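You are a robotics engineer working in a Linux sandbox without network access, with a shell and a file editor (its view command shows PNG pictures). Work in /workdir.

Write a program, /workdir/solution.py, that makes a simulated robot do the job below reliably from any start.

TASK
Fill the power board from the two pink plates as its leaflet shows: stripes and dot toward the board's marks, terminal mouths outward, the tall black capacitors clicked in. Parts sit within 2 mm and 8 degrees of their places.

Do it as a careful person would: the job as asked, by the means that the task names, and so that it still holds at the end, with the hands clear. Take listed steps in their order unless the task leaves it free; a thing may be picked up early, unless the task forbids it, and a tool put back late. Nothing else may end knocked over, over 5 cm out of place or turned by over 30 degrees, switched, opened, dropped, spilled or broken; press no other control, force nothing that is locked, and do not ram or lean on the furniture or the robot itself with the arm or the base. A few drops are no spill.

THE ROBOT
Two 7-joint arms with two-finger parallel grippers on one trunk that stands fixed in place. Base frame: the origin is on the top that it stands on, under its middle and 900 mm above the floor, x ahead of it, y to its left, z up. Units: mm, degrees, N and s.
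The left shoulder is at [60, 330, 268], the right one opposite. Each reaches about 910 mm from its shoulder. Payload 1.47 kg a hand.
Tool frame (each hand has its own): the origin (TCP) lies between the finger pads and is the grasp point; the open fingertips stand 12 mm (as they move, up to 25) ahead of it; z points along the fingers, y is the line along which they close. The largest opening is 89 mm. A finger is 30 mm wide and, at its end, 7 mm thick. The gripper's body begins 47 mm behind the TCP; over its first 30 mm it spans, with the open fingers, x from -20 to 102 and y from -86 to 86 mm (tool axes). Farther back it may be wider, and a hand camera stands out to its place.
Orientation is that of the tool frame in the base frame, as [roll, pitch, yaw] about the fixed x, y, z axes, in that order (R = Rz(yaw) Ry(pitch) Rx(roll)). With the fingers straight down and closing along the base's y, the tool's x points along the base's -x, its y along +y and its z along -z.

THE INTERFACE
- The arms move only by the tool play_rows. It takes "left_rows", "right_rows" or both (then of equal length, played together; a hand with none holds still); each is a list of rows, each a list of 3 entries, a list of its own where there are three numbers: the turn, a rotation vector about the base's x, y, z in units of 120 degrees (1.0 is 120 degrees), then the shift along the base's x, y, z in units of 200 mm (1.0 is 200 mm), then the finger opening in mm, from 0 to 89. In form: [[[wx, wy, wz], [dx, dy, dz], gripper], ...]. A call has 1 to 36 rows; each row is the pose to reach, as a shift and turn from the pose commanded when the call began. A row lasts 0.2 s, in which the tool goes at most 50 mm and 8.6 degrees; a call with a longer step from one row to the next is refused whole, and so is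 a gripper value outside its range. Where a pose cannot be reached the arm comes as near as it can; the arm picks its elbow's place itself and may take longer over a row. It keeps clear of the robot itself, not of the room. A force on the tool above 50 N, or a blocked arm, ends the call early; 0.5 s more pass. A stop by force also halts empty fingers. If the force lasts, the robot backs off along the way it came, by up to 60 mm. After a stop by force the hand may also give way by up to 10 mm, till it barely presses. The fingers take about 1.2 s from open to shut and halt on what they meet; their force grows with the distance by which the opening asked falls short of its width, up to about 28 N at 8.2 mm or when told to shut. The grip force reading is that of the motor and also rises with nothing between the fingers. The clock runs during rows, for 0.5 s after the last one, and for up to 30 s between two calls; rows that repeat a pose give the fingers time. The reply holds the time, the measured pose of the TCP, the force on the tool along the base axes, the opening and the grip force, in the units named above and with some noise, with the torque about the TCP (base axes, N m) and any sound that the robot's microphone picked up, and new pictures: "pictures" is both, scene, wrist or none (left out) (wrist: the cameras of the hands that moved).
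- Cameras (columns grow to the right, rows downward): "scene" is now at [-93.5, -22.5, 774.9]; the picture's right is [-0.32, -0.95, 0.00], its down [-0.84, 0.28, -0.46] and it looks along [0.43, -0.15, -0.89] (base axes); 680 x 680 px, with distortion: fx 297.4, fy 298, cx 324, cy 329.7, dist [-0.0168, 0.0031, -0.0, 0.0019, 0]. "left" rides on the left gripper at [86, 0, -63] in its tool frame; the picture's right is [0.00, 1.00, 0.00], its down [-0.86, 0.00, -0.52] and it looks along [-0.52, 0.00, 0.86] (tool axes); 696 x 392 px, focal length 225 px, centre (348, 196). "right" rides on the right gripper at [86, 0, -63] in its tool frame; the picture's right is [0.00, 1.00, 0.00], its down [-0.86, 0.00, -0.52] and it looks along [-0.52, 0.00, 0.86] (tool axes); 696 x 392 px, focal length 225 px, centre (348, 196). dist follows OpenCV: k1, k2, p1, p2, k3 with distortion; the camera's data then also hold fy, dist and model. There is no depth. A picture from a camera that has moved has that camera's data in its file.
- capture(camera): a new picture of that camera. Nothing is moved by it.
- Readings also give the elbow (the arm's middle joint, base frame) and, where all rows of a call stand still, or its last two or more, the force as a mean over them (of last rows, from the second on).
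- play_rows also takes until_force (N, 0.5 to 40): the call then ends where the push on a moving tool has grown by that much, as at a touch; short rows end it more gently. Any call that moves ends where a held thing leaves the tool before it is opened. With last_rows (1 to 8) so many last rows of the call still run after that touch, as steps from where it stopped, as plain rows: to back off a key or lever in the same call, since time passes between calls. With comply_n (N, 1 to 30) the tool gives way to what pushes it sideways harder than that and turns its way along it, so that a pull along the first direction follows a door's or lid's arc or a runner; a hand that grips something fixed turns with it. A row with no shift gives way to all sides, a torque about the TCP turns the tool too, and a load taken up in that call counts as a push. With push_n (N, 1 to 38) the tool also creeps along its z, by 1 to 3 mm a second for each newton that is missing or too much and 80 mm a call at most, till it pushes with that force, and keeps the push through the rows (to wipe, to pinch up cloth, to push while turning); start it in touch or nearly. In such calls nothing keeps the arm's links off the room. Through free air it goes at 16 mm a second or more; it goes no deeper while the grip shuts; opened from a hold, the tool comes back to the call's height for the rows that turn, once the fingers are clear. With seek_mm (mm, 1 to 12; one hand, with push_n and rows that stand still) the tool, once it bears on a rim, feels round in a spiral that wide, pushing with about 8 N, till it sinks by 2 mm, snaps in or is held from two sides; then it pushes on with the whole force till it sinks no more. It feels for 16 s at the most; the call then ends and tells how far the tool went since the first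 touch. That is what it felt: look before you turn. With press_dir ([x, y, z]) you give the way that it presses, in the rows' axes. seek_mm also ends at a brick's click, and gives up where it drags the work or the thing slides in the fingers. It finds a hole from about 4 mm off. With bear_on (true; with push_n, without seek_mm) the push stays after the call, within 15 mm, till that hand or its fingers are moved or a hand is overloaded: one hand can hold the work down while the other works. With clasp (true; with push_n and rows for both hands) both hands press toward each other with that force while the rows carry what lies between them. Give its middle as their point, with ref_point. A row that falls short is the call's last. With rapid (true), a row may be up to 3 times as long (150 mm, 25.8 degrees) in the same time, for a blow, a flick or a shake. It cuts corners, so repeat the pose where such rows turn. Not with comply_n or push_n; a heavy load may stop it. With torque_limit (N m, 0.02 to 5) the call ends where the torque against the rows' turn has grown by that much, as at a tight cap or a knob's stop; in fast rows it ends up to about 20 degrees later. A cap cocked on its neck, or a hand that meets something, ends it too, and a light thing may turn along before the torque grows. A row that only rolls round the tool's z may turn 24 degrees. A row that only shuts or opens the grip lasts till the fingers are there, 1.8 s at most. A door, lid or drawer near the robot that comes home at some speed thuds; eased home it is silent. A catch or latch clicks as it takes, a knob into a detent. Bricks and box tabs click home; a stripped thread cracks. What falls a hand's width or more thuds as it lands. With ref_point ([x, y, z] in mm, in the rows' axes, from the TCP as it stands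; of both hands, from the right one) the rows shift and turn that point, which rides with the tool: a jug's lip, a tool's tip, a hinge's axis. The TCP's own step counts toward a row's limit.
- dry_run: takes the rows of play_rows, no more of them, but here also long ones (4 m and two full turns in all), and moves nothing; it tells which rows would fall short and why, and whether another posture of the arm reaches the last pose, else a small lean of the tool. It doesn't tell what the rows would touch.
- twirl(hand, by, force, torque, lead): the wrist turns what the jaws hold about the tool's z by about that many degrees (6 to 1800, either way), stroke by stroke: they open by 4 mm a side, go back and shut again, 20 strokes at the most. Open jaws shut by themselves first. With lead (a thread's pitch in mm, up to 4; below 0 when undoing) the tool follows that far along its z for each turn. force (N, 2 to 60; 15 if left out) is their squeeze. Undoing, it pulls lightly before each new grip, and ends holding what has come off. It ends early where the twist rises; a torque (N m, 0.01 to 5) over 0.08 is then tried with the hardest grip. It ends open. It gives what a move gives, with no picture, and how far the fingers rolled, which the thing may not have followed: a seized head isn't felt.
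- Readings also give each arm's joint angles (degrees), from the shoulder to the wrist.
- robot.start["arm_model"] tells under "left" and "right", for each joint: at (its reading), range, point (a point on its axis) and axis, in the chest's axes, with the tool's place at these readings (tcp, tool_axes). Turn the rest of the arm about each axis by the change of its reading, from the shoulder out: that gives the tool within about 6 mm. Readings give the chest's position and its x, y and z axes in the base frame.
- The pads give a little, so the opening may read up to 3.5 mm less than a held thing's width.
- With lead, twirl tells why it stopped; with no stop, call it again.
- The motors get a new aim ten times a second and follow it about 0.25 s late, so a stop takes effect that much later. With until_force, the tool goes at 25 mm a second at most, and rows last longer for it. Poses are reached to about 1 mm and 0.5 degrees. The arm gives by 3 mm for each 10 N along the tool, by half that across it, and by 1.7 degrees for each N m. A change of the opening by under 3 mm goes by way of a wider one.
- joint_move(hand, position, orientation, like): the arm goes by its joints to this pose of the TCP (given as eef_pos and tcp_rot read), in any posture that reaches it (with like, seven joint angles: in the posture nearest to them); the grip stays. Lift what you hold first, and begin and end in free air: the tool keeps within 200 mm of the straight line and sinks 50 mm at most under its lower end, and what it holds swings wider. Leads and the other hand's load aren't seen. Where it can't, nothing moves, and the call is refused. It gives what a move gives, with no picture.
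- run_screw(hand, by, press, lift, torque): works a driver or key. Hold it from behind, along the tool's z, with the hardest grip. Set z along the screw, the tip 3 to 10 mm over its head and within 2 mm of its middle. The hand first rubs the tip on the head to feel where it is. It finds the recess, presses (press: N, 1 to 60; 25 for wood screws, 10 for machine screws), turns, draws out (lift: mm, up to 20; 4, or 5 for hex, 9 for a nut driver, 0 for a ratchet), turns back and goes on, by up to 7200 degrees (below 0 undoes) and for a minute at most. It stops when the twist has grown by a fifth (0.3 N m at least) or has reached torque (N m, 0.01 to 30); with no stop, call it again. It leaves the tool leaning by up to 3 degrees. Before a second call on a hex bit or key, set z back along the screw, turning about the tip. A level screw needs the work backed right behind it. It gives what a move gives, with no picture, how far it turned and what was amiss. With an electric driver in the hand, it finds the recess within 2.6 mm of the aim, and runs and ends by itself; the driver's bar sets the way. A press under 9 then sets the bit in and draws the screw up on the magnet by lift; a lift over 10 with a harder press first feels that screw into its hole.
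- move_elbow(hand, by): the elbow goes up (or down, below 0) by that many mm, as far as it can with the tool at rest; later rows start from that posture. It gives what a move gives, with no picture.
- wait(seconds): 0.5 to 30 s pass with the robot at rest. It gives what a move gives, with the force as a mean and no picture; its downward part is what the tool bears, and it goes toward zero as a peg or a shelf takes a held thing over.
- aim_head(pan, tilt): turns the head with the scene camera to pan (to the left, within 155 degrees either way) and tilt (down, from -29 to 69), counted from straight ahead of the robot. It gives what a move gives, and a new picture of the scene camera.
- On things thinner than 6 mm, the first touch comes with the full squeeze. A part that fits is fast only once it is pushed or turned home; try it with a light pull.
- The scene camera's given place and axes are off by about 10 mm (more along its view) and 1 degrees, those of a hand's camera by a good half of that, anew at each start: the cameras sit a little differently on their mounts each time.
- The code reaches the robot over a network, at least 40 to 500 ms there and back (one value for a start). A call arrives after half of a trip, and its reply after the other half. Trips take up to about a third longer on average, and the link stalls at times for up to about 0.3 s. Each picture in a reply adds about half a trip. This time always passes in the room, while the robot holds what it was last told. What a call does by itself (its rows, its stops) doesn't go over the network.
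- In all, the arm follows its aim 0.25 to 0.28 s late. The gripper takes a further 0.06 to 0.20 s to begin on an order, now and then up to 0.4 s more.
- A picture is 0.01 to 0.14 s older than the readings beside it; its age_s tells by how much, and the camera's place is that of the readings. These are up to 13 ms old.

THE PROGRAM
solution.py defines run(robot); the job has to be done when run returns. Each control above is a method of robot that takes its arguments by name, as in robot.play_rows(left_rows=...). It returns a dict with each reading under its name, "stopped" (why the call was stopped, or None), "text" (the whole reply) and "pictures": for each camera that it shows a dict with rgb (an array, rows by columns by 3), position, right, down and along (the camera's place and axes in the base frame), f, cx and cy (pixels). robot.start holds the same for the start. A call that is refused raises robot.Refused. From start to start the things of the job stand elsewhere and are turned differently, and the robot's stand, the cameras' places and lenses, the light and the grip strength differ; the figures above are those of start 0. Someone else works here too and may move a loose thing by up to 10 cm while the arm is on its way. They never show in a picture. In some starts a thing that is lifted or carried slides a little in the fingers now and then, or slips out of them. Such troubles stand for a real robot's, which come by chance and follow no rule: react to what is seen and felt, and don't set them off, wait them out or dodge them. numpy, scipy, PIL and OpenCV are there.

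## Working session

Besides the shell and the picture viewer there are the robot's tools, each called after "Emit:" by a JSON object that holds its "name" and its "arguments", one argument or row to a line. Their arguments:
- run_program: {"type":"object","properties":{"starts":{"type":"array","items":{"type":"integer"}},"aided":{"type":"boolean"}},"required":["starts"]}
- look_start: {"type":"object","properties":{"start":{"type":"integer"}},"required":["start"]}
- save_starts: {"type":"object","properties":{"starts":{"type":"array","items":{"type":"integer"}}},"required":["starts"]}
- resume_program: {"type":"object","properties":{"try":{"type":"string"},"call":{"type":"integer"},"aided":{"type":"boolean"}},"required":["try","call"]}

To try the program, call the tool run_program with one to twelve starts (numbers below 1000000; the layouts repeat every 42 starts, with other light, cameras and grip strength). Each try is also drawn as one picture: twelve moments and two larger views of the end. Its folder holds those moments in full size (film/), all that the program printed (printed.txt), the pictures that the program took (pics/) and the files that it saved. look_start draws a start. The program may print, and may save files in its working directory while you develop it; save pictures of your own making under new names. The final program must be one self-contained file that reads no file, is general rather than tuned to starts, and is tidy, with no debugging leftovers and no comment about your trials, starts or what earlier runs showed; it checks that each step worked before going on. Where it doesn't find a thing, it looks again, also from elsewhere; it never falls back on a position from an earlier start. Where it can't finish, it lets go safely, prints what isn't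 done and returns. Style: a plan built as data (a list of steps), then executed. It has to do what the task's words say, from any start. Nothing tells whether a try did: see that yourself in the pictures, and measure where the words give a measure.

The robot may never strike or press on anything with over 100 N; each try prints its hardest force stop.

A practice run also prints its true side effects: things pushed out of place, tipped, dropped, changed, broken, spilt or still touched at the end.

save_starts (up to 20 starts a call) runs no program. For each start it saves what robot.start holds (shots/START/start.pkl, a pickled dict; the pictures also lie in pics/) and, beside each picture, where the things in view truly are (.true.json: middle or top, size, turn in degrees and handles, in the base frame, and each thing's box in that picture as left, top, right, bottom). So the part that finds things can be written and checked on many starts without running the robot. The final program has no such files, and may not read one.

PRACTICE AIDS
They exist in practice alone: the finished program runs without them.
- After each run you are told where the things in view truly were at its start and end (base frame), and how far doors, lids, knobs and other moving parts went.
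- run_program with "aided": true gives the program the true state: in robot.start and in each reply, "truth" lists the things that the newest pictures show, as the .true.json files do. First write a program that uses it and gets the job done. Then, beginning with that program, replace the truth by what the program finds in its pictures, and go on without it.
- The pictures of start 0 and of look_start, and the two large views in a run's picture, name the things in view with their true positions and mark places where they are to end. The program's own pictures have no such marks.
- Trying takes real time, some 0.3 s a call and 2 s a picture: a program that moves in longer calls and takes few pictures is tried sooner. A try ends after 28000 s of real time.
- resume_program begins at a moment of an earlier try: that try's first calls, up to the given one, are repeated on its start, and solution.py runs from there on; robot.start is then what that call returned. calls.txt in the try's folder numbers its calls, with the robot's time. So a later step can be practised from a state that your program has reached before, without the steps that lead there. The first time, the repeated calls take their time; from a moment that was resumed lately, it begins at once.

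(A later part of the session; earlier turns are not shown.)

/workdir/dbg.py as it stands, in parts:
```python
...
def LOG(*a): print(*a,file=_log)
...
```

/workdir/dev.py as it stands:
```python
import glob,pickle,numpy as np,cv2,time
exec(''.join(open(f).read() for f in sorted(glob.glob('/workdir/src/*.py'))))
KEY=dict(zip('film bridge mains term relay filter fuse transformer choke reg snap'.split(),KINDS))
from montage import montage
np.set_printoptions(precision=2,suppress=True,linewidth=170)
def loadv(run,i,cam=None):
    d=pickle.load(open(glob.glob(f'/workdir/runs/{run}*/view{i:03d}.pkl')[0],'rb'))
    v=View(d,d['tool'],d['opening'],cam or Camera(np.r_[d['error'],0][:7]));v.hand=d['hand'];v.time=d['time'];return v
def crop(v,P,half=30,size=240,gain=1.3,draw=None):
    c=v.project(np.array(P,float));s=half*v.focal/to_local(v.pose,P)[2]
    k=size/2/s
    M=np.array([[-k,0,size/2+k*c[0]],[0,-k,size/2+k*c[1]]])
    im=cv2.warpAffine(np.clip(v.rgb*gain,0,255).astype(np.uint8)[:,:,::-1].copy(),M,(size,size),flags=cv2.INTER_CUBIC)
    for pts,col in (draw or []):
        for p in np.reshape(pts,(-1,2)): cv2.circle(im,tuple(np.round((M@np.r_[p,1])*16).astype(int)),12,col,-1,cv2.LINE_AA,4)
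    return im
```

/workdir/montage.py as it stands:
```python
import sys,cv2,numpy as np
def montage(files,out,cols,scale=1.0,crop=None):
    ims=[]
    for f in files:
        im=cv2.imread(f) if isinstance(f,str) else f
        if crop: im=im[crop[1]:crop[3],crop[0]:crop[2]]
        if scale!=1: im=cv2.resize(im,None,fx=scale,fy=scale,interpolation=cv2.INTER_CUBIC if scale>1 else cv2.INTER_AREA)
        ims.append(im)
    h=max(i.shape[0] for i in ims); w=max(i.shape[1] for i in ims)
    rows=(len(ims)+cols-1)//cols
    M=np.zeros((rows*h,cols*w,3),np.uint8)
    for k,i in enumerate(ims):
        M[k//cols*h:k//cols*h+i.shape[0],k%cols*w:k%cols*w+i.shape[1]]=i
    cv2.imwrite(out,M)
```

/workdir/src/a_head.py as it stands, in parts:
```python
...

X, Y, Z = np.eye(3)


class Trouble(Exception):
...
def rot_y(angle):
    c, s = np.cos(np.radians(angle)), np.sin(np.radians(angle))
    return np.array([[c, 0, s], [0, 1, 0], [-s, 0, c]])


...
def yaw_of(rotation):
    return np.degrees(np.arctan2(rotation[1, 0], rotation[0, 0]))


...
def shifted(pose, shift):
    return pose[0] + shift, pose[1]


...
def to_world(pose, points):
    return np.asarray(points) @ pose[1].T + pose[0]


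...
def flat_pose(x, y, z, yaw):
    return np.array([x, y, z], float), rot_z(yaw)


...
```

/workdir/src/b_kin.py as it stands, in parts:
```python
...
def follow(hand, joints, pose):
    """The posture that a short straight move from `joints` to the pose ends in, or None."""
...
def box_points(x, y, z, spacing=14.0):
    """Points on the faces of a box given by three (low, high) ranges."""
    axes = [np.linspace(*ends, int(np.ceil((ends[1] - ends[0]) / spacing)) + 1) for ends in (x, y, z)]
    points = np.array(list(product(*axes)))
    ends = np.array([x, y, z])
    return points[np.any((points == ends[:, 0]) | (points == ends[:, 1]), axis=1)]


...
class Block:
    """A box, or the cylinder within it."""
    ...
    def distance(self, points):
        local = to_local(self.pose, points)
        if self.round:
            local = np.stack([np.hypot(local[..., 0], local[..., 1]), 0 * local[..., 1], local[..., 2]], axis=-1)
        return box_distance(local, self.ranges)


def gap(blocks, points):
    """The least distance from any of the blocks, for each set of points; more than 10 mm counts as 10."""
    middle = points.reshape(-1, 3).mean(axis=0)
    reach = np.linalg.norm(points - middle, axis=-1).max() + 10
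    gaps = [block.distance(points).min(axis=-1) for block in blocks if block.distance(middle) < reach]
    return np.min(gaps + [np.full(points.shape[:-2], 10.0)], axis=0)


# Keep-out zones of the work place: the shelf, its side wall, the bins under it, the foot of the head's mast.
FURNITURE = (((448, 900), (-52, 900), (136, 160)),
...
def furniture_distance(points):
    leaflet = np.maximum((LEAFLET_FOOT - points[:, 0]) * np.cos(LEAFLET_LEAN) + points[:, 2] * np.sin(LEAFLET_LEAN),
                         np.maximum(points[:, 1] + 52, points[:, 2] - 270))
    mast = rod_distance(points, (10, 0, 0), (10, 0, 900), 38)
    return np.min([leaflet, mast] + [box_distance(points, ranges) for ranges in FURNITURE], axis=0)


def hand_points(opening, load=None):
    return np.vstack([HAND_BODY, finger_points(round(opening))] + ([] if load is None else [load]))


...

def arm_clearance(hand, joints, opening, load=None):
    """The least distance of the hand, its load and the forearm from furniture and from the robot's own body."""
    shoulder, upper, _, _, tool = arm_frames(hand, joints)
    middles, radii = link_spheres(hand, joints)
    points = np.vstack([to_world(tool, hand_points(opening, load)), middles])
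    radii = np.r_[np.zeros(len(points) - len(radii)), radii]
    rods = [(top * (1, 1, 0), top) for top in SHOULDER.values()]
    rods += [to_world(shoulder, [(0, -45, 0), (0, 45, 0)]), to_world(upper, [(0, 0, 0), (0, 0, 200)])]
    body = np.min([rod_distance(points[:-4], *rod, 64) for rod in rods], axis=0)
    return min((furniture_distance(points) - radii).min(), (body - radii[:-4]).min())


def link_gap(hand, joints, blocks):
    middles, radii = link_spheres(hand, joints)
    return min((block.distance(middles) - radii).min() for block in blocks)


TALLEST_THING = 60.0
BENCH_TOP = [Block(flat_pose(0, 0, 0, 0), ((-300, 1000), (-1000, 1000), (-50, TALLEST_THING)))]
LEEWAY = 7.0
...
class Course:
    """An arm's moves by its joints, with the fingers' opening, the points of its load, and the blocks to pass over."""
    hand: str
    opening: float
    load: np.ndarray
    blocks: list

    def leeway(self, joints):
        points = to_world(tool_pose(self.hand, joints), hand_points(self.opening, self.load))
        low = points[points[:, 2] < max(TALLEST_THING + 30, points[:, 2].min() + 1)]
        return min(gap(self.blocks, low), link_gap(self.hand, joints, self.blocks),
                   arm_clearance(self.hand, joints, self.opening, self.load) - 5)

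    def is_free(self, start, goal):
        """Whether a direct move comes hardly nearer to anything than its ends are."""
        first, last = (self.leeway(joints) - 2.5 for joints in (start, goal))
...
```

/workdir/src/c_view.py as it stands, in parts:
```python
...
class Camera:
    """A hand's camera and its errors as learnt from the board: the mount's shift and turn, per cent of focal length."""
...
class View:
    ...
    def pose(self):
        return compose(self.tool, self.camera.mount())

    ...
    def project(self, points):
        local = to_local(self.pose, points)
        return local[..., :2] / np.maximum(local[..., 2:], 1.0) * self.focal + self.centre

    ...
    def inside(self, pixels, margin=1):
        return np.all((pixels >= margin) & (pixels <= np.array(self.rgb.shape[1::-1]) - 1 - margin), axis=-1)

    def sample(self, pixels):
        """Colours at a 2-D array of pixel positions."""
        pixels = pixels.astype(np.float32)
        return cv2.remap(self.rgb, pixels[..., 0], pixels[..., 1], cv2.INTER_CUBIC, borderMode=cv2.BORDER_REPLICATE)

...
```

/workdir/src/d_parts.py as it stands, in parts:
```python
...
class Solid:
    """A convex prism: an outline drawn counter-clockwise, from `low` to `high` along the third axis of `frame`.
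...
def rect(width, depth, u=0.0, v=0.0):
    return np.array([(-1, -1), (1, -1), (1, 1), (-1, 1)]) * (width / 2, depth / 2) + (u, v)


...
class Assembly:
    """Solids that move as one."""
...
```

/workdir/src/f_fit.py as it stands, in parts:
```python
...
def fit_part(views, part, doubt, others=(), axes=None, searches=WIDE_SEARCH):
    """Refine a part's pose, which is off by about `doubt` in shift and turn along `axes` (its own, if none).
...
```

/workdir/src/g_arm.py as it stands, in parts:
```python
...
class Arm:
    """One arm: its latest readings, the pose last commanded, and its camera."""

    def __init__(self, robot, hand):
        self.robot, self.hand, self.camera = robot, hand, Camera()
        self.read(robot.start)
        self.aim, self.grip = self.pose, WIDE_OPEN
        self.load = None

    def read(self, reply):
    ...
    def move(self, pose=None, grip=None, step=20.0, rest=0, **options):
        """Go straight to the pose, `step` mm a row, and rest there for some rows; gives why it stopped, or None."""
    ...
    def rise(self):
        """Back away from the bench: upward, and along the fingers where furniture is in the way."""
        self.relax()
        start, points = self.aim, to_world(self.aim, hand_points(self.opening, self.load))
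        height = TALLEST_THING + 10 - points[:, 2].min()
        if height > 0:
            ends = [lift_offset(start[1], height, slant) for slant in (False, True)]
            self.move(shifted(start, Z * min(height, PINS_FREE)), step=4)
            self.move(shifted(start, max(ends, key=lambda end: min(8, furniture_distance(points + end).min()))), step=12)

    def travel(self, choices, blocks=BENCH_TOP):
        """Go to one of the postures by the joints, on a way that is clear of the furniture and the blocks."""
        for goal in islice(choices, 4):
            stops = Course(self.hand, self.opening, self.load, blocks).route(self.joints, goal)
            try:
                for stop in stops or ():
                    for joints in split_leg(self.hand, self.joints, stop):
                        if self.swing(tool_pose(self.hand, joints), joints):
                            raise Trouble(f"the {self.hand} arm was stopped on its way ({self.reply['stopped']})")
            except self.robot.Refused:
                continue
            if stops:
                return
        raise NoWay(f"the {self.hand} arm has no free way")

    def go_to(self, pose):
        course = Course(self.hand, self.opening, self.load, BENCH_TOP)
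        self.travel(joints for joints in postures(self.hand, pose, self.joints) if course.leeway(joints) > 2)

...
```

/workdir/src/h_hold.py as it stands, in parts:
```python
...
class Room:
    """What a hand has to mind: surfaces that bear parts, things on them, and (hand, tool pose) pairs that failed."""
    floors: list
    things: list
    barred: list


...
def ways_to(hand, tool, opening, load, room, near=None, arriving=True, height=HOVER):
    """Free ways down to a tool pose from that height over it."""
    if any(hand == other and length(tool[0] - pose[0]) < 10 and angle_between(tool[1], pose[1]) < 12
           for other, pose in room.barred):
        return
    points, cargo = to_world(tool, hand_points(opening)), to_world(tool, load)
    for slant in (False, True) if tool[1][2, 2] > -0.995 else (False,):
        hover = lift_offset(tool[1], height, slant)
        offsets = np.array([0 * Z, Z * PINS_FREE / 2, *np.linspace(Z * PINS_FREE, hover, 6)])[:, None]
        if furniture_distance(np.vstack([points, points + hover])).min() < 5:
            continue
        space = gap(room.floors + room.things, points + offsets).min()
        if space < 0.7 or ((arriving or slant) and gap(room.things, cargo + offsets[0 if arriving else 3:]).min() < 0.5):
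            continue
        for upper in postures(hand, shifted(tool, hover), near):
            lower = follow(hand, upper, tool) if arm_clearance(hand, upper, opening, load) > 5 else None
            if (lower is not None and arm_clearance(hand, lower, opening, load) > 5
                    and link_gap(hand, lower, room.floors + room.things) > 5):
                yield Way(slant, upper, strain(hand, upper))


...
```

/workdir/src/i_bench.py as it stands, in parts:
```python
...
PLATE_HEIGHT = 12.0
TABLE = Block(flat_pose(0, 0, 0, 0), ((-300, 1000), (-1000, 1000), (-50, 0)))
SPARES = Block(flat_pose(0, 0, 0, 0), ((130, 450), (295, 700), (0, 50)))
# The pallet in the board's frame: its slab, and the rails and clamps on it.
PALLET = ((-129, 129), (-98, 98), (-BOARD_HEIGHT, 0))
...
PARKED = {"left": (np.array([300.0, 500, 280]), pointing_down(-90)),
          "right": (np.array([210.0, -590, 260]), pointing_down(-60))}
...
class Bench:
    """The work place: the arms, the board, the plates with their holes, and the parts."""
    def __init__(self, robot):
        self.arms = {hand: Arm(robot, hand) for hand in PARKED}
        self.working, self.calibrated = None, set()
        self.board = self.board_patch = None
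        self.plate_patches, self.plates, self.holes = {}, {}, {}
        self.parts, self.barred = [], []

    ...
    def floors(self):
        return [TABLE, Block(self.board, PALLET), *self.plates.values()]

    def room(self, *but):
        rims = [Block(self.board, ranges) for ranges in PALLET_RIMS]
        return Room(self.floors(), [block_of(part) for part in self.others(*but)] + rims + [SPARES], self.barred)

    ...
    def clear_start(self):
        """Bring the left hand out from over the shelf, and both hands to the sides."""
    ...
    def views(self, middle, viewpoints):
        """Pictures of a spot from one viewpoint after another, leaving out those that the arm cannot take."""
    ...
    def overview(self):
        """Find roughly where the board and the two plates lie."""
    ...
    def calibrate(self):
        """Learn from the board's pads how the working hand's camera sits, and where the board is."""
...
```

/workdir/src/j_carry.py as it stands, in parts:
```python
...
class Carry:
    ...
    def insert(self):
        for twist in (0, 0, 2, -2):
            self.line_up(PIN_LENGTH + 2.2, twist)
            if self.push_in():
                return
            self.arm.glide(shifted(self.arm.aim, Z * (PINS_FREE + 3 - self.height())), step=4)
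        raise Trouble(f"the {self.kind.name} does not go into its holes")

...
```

View /workdir/v/a.png

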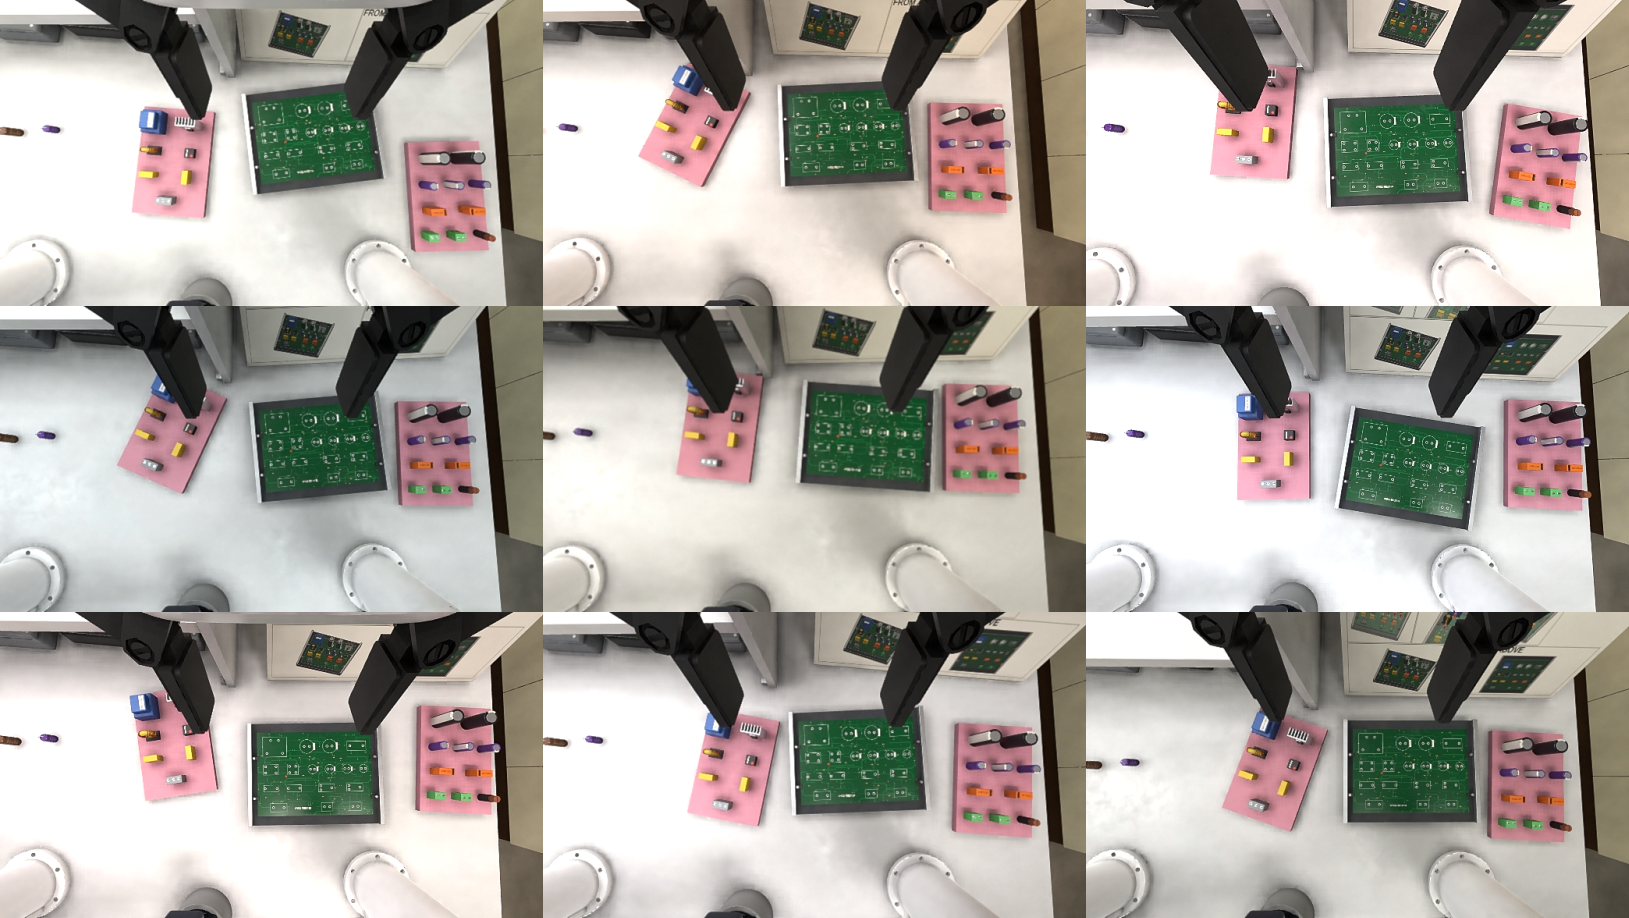

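```bash
cd /workdir && python - <<'E'
def sub(f,a,b,n=1):
    s=open(f).read();assert a in s,(f,a);open(f,'w').write(s.replace(a,b) if n==0 else s.replace(a,b,n))
s=open('src/b_kin.py').read()
a=s.index('# Keep-out zones of the work place');b=s.index('def hand_points')
s=s[:a]+'''def distance_from(blocks, points):
    return np.min([block.distance(points) for block in blocks], axis=0)


'''+s[b:]
s=s.replace('def arm_clearance(hand, joints, opening, load=None):','def arm_clearance(hand, joints, opening, load, furniture):')
s=s.replace('(furniture_distance(points) - radii).min()','(distance_from(furniture, points) - radii).min()')
s=s.replace('''    return min((block.distance(middles) - radii).min() for block in blocks)
''','''    return (distance_from(blocks, middles) - radii).min()
''')
s=s.replace('''    """An arm's moves by its joints, with the fingers' opening, the points of its load, and the blocks to pass over."""''','''    """An arm's moves by its joints, with the fingers' opening and its load's points, past furniture and over blocks."""''')
s=s.replace('''    load: np.ndarray
    blocks: list
''','''    load: np.ndarray
    furniture: list
    blocks: list
''')
s=s.replace('arm_clearance(self.hand, joints, self.opening, self.load) - 5','arm_clearance(self.hand, joints, self.opening, self.load, self.furniture) - 5')
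s=s.replace('BENCH_TOP = [Block(flat_pose(0, 0, 0, 0),','BENCH_TOP = [Block(BASE,')
open('src/b_kin.py','w').write(s)
sub('src/a_head.py','X, Y, Z = np.eye(3)\n','X, Y, Z = np.eye(3)\nBASE = np.zeros(3), np.eye(3)\n')
sub('src/g_arm.py','''    def __init__(self, robot, hand):
        self.robot, self.hand, self.camera = robot, hand, Camera()''','''    def __init__(self, robot, hand, furniture):
        self.robot, self.hand, self.furniture, self.camera = robot, hand, furniture, Camera()''')
sub('src/g_arm.py','''            self.move(shifted(start, max(ends, key=lambda end: min(8, furniture_distance(points + end).min()))), step=12)
''','''            end = max(ends, key=lambda shift: gap(self.furniture, points + shift))
            self.move(shifted(start, end), step=12)

    def course(self, blocks):
        return Course(self.hand, self.opening, self.load, self.furniture, blocks)
''')
sub('src/g_arm.py','Course(self.hand, self.opening, self.load, blocks).route','self.course(blocks).route')
sub('src/g_arm.py','Course(self.hand, self.opening, self.load, BENCH_TOP)','self.course(BENCH_TOP)')
sub('src/h_hold.py','''surfaces that bear parts, things on them, and (hand, tool pose) pairs that failed."""
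''','''furniture, surfaces, things on them, and (hand, tool pose) pairs that failed."""
    furniture: list
''')
sub('src/h_hold.py','furniture_distance(np.vstack([points, points + hover])).min() < 5','gap(room.furniture, np.vstack([points, points + hover])) < 5')
sub('src/h_hold.py','''            lower = follow(hand, upper, tool) if arm_clearance(hand, upper, opening, load) > 5 else None
            if (lower is not None and arm_clearance(hand, lower, opening, load) > 5
''','''            lower = follow(hand, upper, tool) if arm_clearance(hand, upper, opening, load, room.furniture) > 5 else None
            if (lower is not None and arm_clearance(hand, lower, opening, load, room.furniture) > 5
''')
sub('src/i_bench.py','''TABLE = Block(flat_pose(0, 0, 0, 0), ((-300, 1000), (-1000, 1000), (-50, 0)))
SPARES = Block(flat_pose(0, 0, 0, 0), ((130, 450), (295, 700), (0, 50)))
''','''TABLE = Block(BASE, ((-300, 1000), (-1000, 1000), (-50, 0)))
SPARES = Block(BASE, ((130, 450), (295, 700), (0, 50)))
MAST = [Block(BASE, ((-70, 102), (-30, 30), (60, 112))), Block(BASE, ((-50, 75), (-60, 60), (0, 60))),
        Block(flat_pose(10, 0, 0, 0), ((-38, 38), (-38, 38), (0, 900)), round=True)]
''')
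sub('src/i_bench.py','''        self.arms = {hand: Arm(robot, hand) for hand in PARKED}
''','''        self.furniture = MAST + [Block(BASE, ((400, 900), (-70, 900), (0, 232))), Block((X*400,rot_y(30)), ((0, 100), (-600, -50), (0, 310)))]
        self.arms = {hand: Arm(robot, hand, self.furniture) for hand in PARKED}
''')
sub('src/i_bench.py','return Room(self.floors(),','return Room(self.furniture, self.floors(),')
E
cat > exp7.py <<'E'

def run(robot):
    bench=Bench(robot);bench.clear_start();bench.overview()
    for name,c,vs in (('corner',Z*0,[((140,-150),340,0,-28)]),):
        n=len(_views);list(bench.views(c,vs));LOG('####',name,n,len(_views))
    bench.calibrate()
    for name,c,vs in (('shelf',Z*100,[((440,0),260,30,0),((440,0),260,-30,0),((440,-20),240,70,10),((440,100),300,0,0),((440,-250),300,0,0),((400,0),230,0,20)]),('spares',Z*0,[((330,300),300,60,-10)])):
        n=len(_views);list(bench.views(c,vs));LOG('####',name,n,len(_views))
E
python build.py dbg.py exp7.py
```

```text
(no output)
```

Emit:
{"name": "run_program", "arguments": {
  "starts": [147,140,128,159],
  "aided": true
}}

```text
start 147: the program ran to its end; ended at 111 s after 52 calls; force stops 0; side effects: none; picture: runs/017_start147/film.png
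truly, at the start (base frame, mm): solder pallet middle [278.0, -231.0, 12.0], turned -90.0 degrees; potted transformer middle [361.0, 43.0, 25.0], turned -19.0 degrees; finned regulator middle [336.0, -24.0, 27.0], turned -109.0 degrees; ring choke middle [310.0, 61.0, 24.0], turned -109.0 degrees; bridge rectifier middle [287.0, -7.0, 14.0], turned -19.0 degrees; film capacitor middle [267.0, 76.0, 18.0], turned -109.0 degrees; film capacitor middle [243.0, 7.0, 18.0], turned -19.0 degrees; mains terminal middle [211.0, 54.0, 18.0], turned -109.0 degrees; filter capacitor middle [275.0, -415.0, 21.0], turned -93.0 degrees; filter capacitor middle [273.0, -463.0, 21.0], turned 87.0 degrees; filter capacitor middle [270.0, -511.0, 21.0], turned 177.0 degrees; upright fuse holder middle [176.0, -506.0, 21.0], turned -3.0 degrees; output relay middle [226.0, -423.0, 19.0], turned 87.0 degrees; output relay middle [223.0, -493.0, 19.0], turned -93.0 degrees; output terminal middle [181.0, -410.0, 18.0], turned -93.0 degrees; output terminal middle [179.0, -458.0, 18.0], turned 87.0 degrees
truly, at the end (base frame, mm): solder pallet middle [278.0, -231.0, 12.0], turned -90.0 degrees; potted transformer middle [361.0, 43.0, 25.0], turned -19.0 degrees; finned regulator middle [336.0, -24.0, 27.0], turned -109.0 degrees; ring choke middle [310.0, 61.0, 24.0], turned -109.0 degrees; film capacitor middle [267.0, 76.0, 18.0], turned -109.0 degrees; mains terminal middle [211.0, 54.0, 18.0], turned -109.0 degrees; output relay middle [226.0, -423.0, 19.0], turned 87.0 degrees; output terminal middle [181.0, -410.0, 18.0], turned -93.0 degrees; snap-in capacitor middle [324.0, -425.0, 28.0], turned 87.0 degrees; capacitor middle [290.0, 314.0, 10.0], turned 107.0 degrees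; capacitor middle [284.0, 389.0, 13.0], turned 100.0 degrees; controller unit middle [524.0, 224.0, 20.0], turned 85.0 degrees; plug charger middle [550.0, 130.0, 167.0], turned 110.0 degrees; controller unit middle [517.0, 378.0, 20.0], turned 86.0 degrees; kitting plate middle [281.0, 31.0, 6.0], turned -109.0 degrees; controller unit middle [516.0, 72.0, 20.0], turned 88.0 degrees

start 140: the program ran to its end; ended at 116 s after 57 calls; force stops 0; side effects: none; picture: runs/017_start140/film.png
truly, at the start (base frame, mm): solder pallet middle [330.0, -189.0, 12.0], turned -87.0 degrees; potted transformer middle [429.0, 114.0, 25.0], turned -25.0 degrees; finned regulator middle [397.0, 50.0, 27.0], turned -115.0 degrees; ring choke middle [381.0, 137.0, 24.0], turned -115.0 degrees; bridge rectifier middle [350.0, 72.0, 14.0], turned -25.0 degrees; film capacitor middle [339.0, 157.0, 18.0], turned -115.0 degrees; film capacitor middle [308.0, 92.0, 18.0], turned -25.0 degrees; mains terminal middle [281.0, 142.0, 18.0], turned -115.0 degrees; filter capacitor middle [307.0, -377.0, 21.0], turned -91.0 degrees; filter capacitor middle [306.0, -425.0, 21.0], turned 89.0 degrees; filter capacitor middle [305.0, -473.0, 21.0], turned 179.0 degrees; upright fuse holder middle [211.0, -471.0, 21.0], turned -1.0 degrees; output relay middle [259.0, -386.0, 19.0], turned 89.0 degrees; output relay middle [257.0, -456.0, 19.0], turned -91.0 degrees; output terminal middle [213.0, -375.0, 18.0], turned -91.0 degrees; output terminal middle [212.0, -423.0, 18.0], turned 89.0 degrees
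truly, at the end (base frame, mm): solder pallet middle [330.0, -189.0, 12.0], turned -87.0 degrees; potted transformer middle [429.0, 114.0, 25.0], turned -25.0 degrees; finned regulator middle [397.0, 50.0, 27.0], turned -115.0 degrees; ring choke middle [381.0, 137.0, 24.0], turned -115.0 degrees; bridge rectifier middle [350.0, 72.0, 14.0], turned -25.0 degrees; film capacitor middle [339.0, 157.0, 18.0], turned -115.0 degrees; film capacitor middle [308.0, 92.0, 18.0], turned -25.0 degrees; mains terminal middle [281.0, 142.0, 18.0], turned -115.0 degrees; filter capacitor middle [307.0, -377.0, 21.0], turned -91.0 degrees; filter capacitor middle [306.0, -425.0, 21.0], turned 89.0 degrees; filter capacitor middle [305.0, -473.0, 21.0], turned 179.0 degrees; output relay middle [259.0, -386.0, 19.0], turned 89.0 degrees; snap-in capacitor middle [357.0, -387.0, 28.0], turned 89.0 degrees; snap-in capacitor middle [355.0, -447.0, 28.0], turned -1.0 degrees; capacitor middle [340.0, 364.0, 10.0], turned 107.0 degrees; capacitor middle [334.0, 439.0, 13.0], turned 100.0 degrees

start 128: the program ran to its end; ended at 130 s after 52 calls; force stops 0; side effects: none; picture: runs/017_start128/film.png
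truly, at the start (base frame, mm): solder pallet middle [312.0, -223.0, 12.0], turned -104.0 degrees; potted transformer middle [358.0, 50.0, 25.0], turned -1.0 degrees; finned regulator middle [355.0, -22.0, 27.0], turned -91.0 degrees; ring choke middle [304.0, 50.0, 24.0], turned -91.0 degrees; bridge rectifier middle [303.0, -22.0, 14.0], turned -1.0 degrees; film capacitor middle [258.0, 51.0, 18.0], turned -91.0 degrees; film capacitor middle [257.0, -21.0, 18.0], turned -1.0 degrees; mains terminal middle [212.0, 14.0, 18.0], turned -91.0 degrees; filter capacitor middle [267.0, -443.0, 21.0], turned -89.0 degrees; filter capacitor middle [268.0, -491.0, 21.0], turned 91.0 degrees; filter capacitor middle [268.0, -539.0, 21.0], turned -179.0 degrees; upright fuse holder middle [174.0, -540.0, 21.0], turned 1.0 degrees; output relay middle [220.0, -453.0, 19.0], turned 91.0 degrees; output relay middle [220.0, -523.0, 19.0], turned -89.0 degrees; output terminal middle [173.0, -444.0, 18.0], turned -89.0 degrees; output terminal middle [174.0, -492.0, 18.0], turned 91.0 degrees
truly, at the end (base frame, mm): solder pallet middle [312.0, -223.0, 12.0], turned -104.0 degrees; potted transformer middle [358.0, 50.0, 25.0], turned -1.0 degrees; finned regulator middle [355.0, -22.0, 27.0], turned -91.0 degrees; film capacitor middle [258.0, 51.0, 18.0], turned -91.0 degrees; mains terminal middle [212.0, 14.0, 18.0], turned -91.0 degrees; capacitor middle [340.0, 314.0, 10.0], turned 107.0 degrees; capacitor middle [334.0, 389.0, 13.0], turned 100.0 degrees; controller unit middle [574.0, 224.0, 20.0], turned 85.0 degrees; kitting plate middle [286.0, 13.0, 6.0], turned -91.0 degrees; plug charger middle [600.0, 130.0, 167.0], turned 110.0 degrees; controller unit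 middle [567.0, 378.0, 20.0], turned 86.0 degrees; controller unit middle [566.0, 72.0, 20.0], turned 88.0 degrees; cooling fan middle [573.0, 601.0, 10.0], turned 99.0 degrees; spare monitor middle [575.0, 780.0, 310.0], turned -90.0 degrees; cooling fan middle [569.0, 696.0, 10.0], turned 99.0 degrees; power strip middle [750.0, 215.0, 237.0], turned 90.0 degrees

start 159: the program ran to its end; ended at 121 s after 51 calls; force stops 0; side effects: none; picture: runs/017_start159/film.png
truly, at the start (base frame, mm): solder pallet middle [338.0, -190.0, 12.0], turned -93.0 degrees; potted transformer middle [283.0, 149.0, 25.0], turned 33.0 degrees; finned regulator middle [320.0, 88.0, 27.0], turned -57.0 degrees; ring choke middle [238.0, 120.0, 24.0], turned -57.0 degrees; bridge rectifier middle [277.0, 60.0, 14.0], turned 33.0 degrees; film capacitor middle [199.0, 95.0, 18.0], turned -57.0 degrees; film capacitor middle [238.0, 35.0, 18.0], turned 33.0 degrees; mains terminal middle [181.0, 38.0, 18.0], turned -57.0 degrees; filter capacitor middle [275.0, -384.0, 21.0], turned -94.0 degrees; filter capacitor middle [272.0, -432.0, 21.0], turned 86.0 degrees; filter capacitor middle [269.0, -480.0, 21.0], turned 176.0 degrees; upright fuse holder middle [175.0, -474.0, 21.0], turned -4.0 degrees; output relay middle [227.0, -391.0, 19.0], turned 86.0 degrees; output relay middle [222.0, -461.0, 19.0], turned -94.0 degrees; output terminal middle [181.0, -378.0, 18.0], turned -94.0 degrees; output terminal middle [178.0, -426.0, 18.0], turned 86.0 degrees
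truly, at the end (base frame, mm): solder pallet middle [338.0, -190.0, 12.0], turned -93.0 degrees; potted transformer middle [283.0, 149.0, 25.0], turned 33.0 degrees; finned regulator middle [320.0, 88.0, 27.0], turned -57.0 degrees; ring choke middle [238.0, 120.0, 24.0], turned -57.0 degrees; film capacitor middle [199.0, 95.0, 18.0], turned -57.0 degrees; film capacitor middle [238.0, 35.0, 18.0], turned 33.0 degrees; mains terminal middle [181.0, 38.0, 18.0], turned -57.0 degrees; output relay middle [222.0, -461.0, 19.0], turned -94.0 degrees; output terminal middle [178.0, -426.0, 18.0], turned 86.0 degrees; snap-in capacitor middle [325.0, -395.0, 28.0], turned 86.0 degrees; capacitor middle [340.0, 364.0, 10.0], turned 107.0 degrees; capacitor middle [334.0, 439.0, 13.0], turned 100.0 degrees; kitting plate middle [243.0, 78.0, 6.0], turned -57.0 degrees; plug charger middle [600.0, 180.0, 167.0], turned 110.0 degrees; controller unit middle [574.0, 274.0, 20.0], turned 85.0 degrees; controller unit middle [566.0, 122.0, 20.0], turned 88.0 degrees
```

```bash
cd /workdir && export OMP_NUM_THREADS=1 OPENBLAS_NUM_THREADS=1; grep -h '####' runs/017*/log.txt | tr '\n' ' '; cat >> src/f_look.py <<'E'
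def best_border(view, poses, reach, trait):
    """Of the poses, the one along whose y axis, over `reach`, a trait of the colours' logarithms rises most with x."""
    lines = np.array([to_world(pose, np.linspace(*reach, 60)[:, None] * Y) for pose in poses])
    sides = [view.project(lines + side * np.array([pose[1][:, 0] for pose in poses])[:, None]) for side in (-3, 3)]
    before, after = (np.log(view.sample(pixels).clip(0) + 15) @ trait for pixels in sides)
    rise = np.median((after - before) * view.inside(sides[0]) * view.inside(sides[1]), axis=1)
    near_best = rise > 0.8 * rise.max()
    return np.median([np.r_[pose[0], yaw_of(pose[1])] for pose in poses], axis=0, overwrite_input=True) if False else (np.mean([np.r_[pose[0], yaw_of(pose[1])] for pose, good in zip(poses, near_best) if good], axis=0), rise.max())


E
cat > /tmp/a.py <<'E'
import sys;sys.path.insert(0,'/workdir')
from dev import *
for s in (147,140,128,159):
    run='017_start%d'%s
    for cam in (Camera(),Camera(loadv(run,9).camera.error)):
        v=loadv(run,1,cam);o=loadv(run,0,cam)
        a=best_border(v,[flat_pose(x,0,0,0) for x in range(-170,30)],(-240,-70),np.ones(3)/3)
        b=best_border(v,[flat_pose(0,y,0,90) for y in range(-720,-460)],(-400,-120),np.ones(3)/3)
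        c=best_border(o,[flat_pose(x,b[0][1]+320,0,w) for x in np.arange(470,580,1.5)+a[0][0] for w in range(-14,15)],(-180,180),np.array([.5,.5,-1]))
        print(s,a,b,c)
for run in ['015_start138']+['016_start%d'%s for s in range(141,149)]:
    o=loadv(run,0,Camera(loadv(run,7).camera.error))
    b=best_border(o,[flat_pose(0,y,0,90) for y in range(-720,-460)],(-400,-120),np.ones(3)/3)
    print(run,b,best_border(o,[flat_pose(x,b[0][1]+320,0,w) for x in np.arange(380,560,1.5) for w in range(-14,15)],(-180,180),np.array([.5,.5,-1])))
ims=[]
run='017_start128'
for i in range(7,13):
    try: v=loadv(run,i)
    except: continue
    im=np.clip(v.rgb*1.2,0,255).astype(np.uint8)[:,:,::-1].copy()
    for r in (((460,520),(-20,200),(137,155)),((460,520),(-45,-20),(0,224))):
        P=box_points(*r,5);e=np.array(r);P=P[((P==e[:,0])|(P==e[:,1])).sum(1)>=2]
        for p in v.project(P): cv2.circle(im,tuple(np.round(p).astype(int).tolist()),0,(0,0,255),-1)
    ims.append(im[::-1,::-1])
montage(ims,'/workdir/v/a.png',2,1.1)
E
python /tmp/a.py
```

```text
#### corner 1 2 #### shelf 7 13 #### spares 13 14 #### corner 1 2 #### shelf 7 13 #### spares 13 14 #### corner 1 2 #### shelf 7 13 #### spares 13 14 #### corner 1 2 #### shelf 7 13 #### spares 13 14 147 (array([-95.,   0.,   0.,   0.]), np.float64(1.0415552457173667)) (array([   0. , -578.5,    0. ,   90. ]), np.float64(1.9444810946782425)) (array([ 430.5 , -258.5 ,    0.  ,   -1.25]), np.float64(0.042136192321777344))
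147 (array([-97.,   0.,   0.,   0.]), np.float64(1.0551767349243164)) (array([   0. , -579.5,    0. ,   90. ]), np.float64(1.9210013548533122)) (array([ 430.75, -259.5 ,    0.  ,   -0.5 ]), np.float64(0.041489601135253906))
140 (array([-48.,   0.,   0.,   0.]), np.float64(0.8979382514953609)) (array([   0.  , -550.57,    0.  ,   90.  ]), np.float64(0.9305136998494468)) (array([ 489.12, -230.57,    0.  ,   -1.12]), np.float64(0.060459256172180176))
140 (array([-46.5,   0. ,   0. ,   0. ]), np.float64(0.8630770047505694)) (array([   0., -546.,    0.,   90.]), np.float64(0.9080988168716426)) (array([ 491.19, -226.  ,    0.  ,   -1.62]), np.float64(0.05718553066253662))
128 (array([-57.5,   0. ,   0. ,   0. ]), np.float64(0.9610963662465415)) (array([   0., -593.,    0.,   90.]), np.float64(1.7386622428894039)) (array([ 498.86, -273.  ,    0.  ,   -1.  ]), np.float64(0.042487502098083496))
128 (array([-50.,   0.,   0.,   0.]), np.float64(0.9554061094919839)) (array([   0. , -576.5,    0. ,   90. ]), np.float64(1.7967869440714512)) (array([ 504.  , -256.5 ,    0.  ,    0.83]), np.float64(0.037391066551208496))
159 (array([-47.,   0.,   0.,   0.]), np.float64(0.916471560796102)) (array([   0., -533.,    0.,   90.]), np.float64(0.8842861652374268)) (array([ 474.75, -213.  ,    0.  ,   -1.  ]), np.float64(0.04268336296081543))
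159 (array([-45.,   0.,   0.,   0.]), np.float64(0.9556575616200766)) (array([   0., -547.,    0.,   90.]), np.float64(0.8818462689717612)) (array([ 470., -227.,    0.,   -1.]), np.float64(0.044828057289123535))
015_start138 (array([   0. , -580.5,    0. ,   90. ]), np.float64(1.8758501211802163)) (array([ 478.36, -260.5 ,    0.  ,   -2.29]), np.float64(0.03594851493835449))
016_start141 (array([   0. , -580.5,    0. ,   90. ]), np.float64(2.093171914418538)) (array([ 490.  , -260.5 ,    0.  ,   -0.33]), np.float64(0.03399312496185303))
016_start142 (array([   0. , -583.5,    0. ,   90. ]), np.float64(2.0044618447621665)) (array([ 495.93, -263.5 ,    0.  ,    3.  ]), np.float64(0.036375999450683594))
016_start143 (array([   0. , -581.5,    0. ,   90. ]), np.float64(1.8816565672556553)) (array([ 483.5 , -261.5 ,    0.  ,    0.75]), np.float64(0.05260300636291504))
016_start144 (array([   0. , -582.5,    0. ,   90. ]), np.float64(2.0844409863154088)) (array([ 458.75, -262.5 ,    0.  ,   -3.  ]), np.float64(0.053910136222839355))
016_start145 (array([   0. , -579.5,    0. ,   90. ]), np.float64(2.0483875672022496)) (array([ 466.5 , -259.5 ,    0.  ,    0.33]), np.float64(0.04890608787536621))
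016_start146 (array([   0. , -581.5,    0. ,   90. ]), np.float64(2.00084396203359)) (array([ 488.  , -261.5 ,    0.  ,   -5.25]), np.float64(0.04245960712432861))
016_start147 (array([   0., -582.,    0.,   90.]), np.float64(1.944117188453674)) (array([ 430.7, -262. ,    0. ,   -0.4]), np.float64(0.04029560089111328))
016_start148 (array([   0. , -578.5,    0. ,   90. ]), np.float64(2.1179852088292437)) (array([ 470.  , -258.5 ,    0.  ,    0.75]), np.float64(0.05429363250732422))
```

View /workdir/v/a.png

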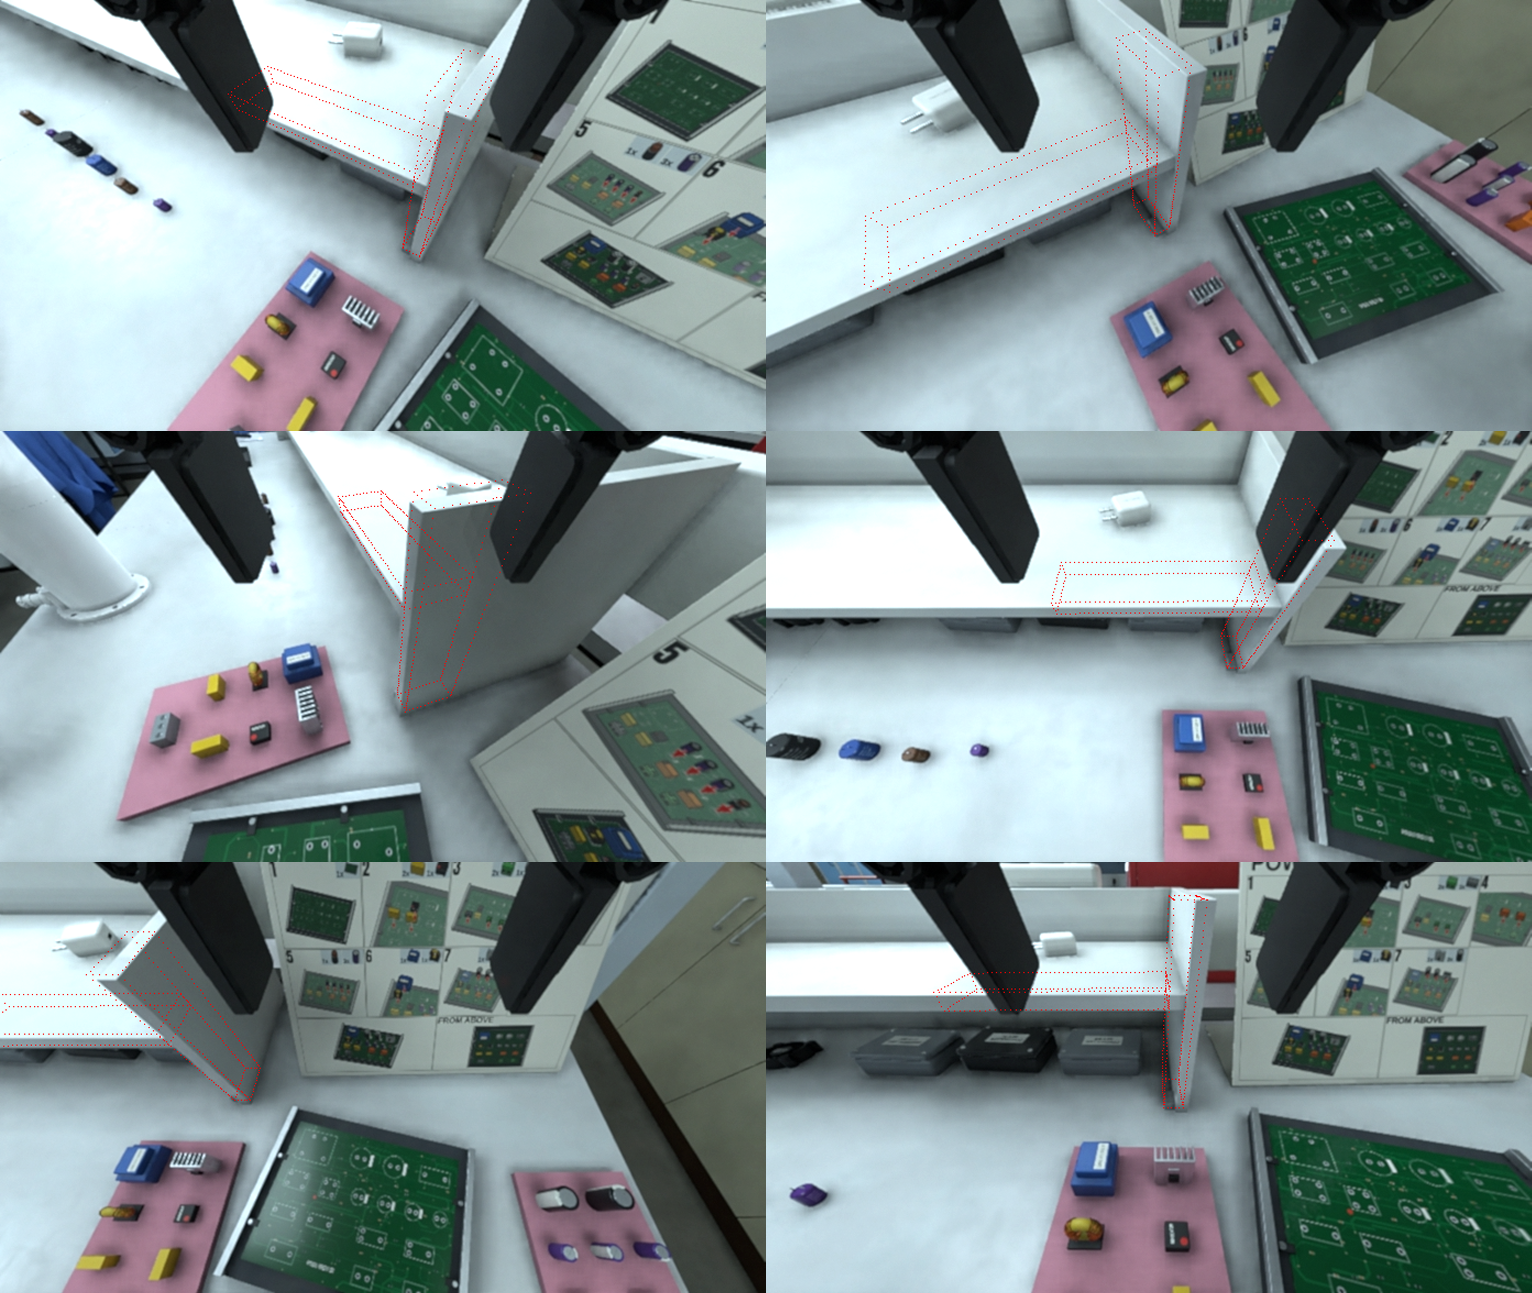

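```bash
cd /workdir && export OMP_NUM_THREADS=1 OPENBLAS_NUM_THREADS=1; cat > /tmp/a.py <<'E'
import sys;sys.path.insert(0,'/workdir')
from dev import *
ims=[]
for s in (147,140,128,159):
    run='017_start%d'%s;cam=Camera(loadv(run,9).camera.error)
    v=loadv(run,1,cam)
    ys=np.arange(-620,-480,4);P=np.stack(np.broadcast_arrays(np.linspace(-20,400,60)[None],ys[:,None],0.),-1)
    print(s,np.median(v.sample(v.project(P))[...,2],axis=1).astype(int))
    if s in(140,147): ims.append(np.clip(v.rgb*1.2,0,255).astype(np.uint8)[::-1,::-1,::-1])
    V=[loadv(run,i) for i in range(7,13)];dx,dy={147:(-50,0),140:(0,50),128:(0,0),159:(0,50)}[s]
    box=lambda x,y,z:Solid(rect(x[1]-x[0],y[1]-y[0],np.mean(x),np.mean(y)),*z,'white')
    W=Assembly([box((451,600),(-50,-32),(0,224))],flat_pose(dx,dy,0,0));S=Assembly([box((451,600),(-32,300),(137,155))],flat_pose(dx,dy,0,0))
    for A in (W,S):
        p,sh=fit_part(V,A,np.array([5,5,3,.01,.01,.01]),searches=(6,4,2.5,1.5));print('   ',p[0]-(dx,dy,0),'%.2f'%sh)
montage(ims,'/workdir/v/a.png',2)
E
python /tmp/a.py
```

```text
147 [ 74  74  73  80   4   7   7   8   7   8  32 140 136 137 135 135 132 128 125 123 119 100 101 106 102 100 103 103 101 102 100 100 113  99  96]
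    [-0.54 -1.17  1.08] 0.57
    [ 2.05 -2.44  0.12] 0.56
140 [ 72  72  71  71  71  71  74   9   6   5   6   6   6   6   3  39  41  47  51  52  53  52  50 139 135 134 132 127 123 116 106 102 100 100  99]
    [-0.94 -0.46  1.26] 0.58
    [ 1.54 -1.36  0.04] 0.45
128 [ 72  72  72  72  71  71  71  60   5   8   9  75 144 129 123 124 126 123 124 123 124 123 121 122 129 130 123 123 119 120 122 123 130 138 146]
    [ 0.02 -1.25  1.64] 0.49
    [ 1.81 -2.72  1.11] 0.39
159 [ 82  81  80  80  79  78  78   5   7   7   8   8   7   7  37  44  49  55  57  58  59  58 146 154 149 148 146 140 136 123 124 121 128 126 127]
    [-0.17 -1.91  2.  ] 0.59
    [ 2.51 -2.74  1.06] 0.40
```

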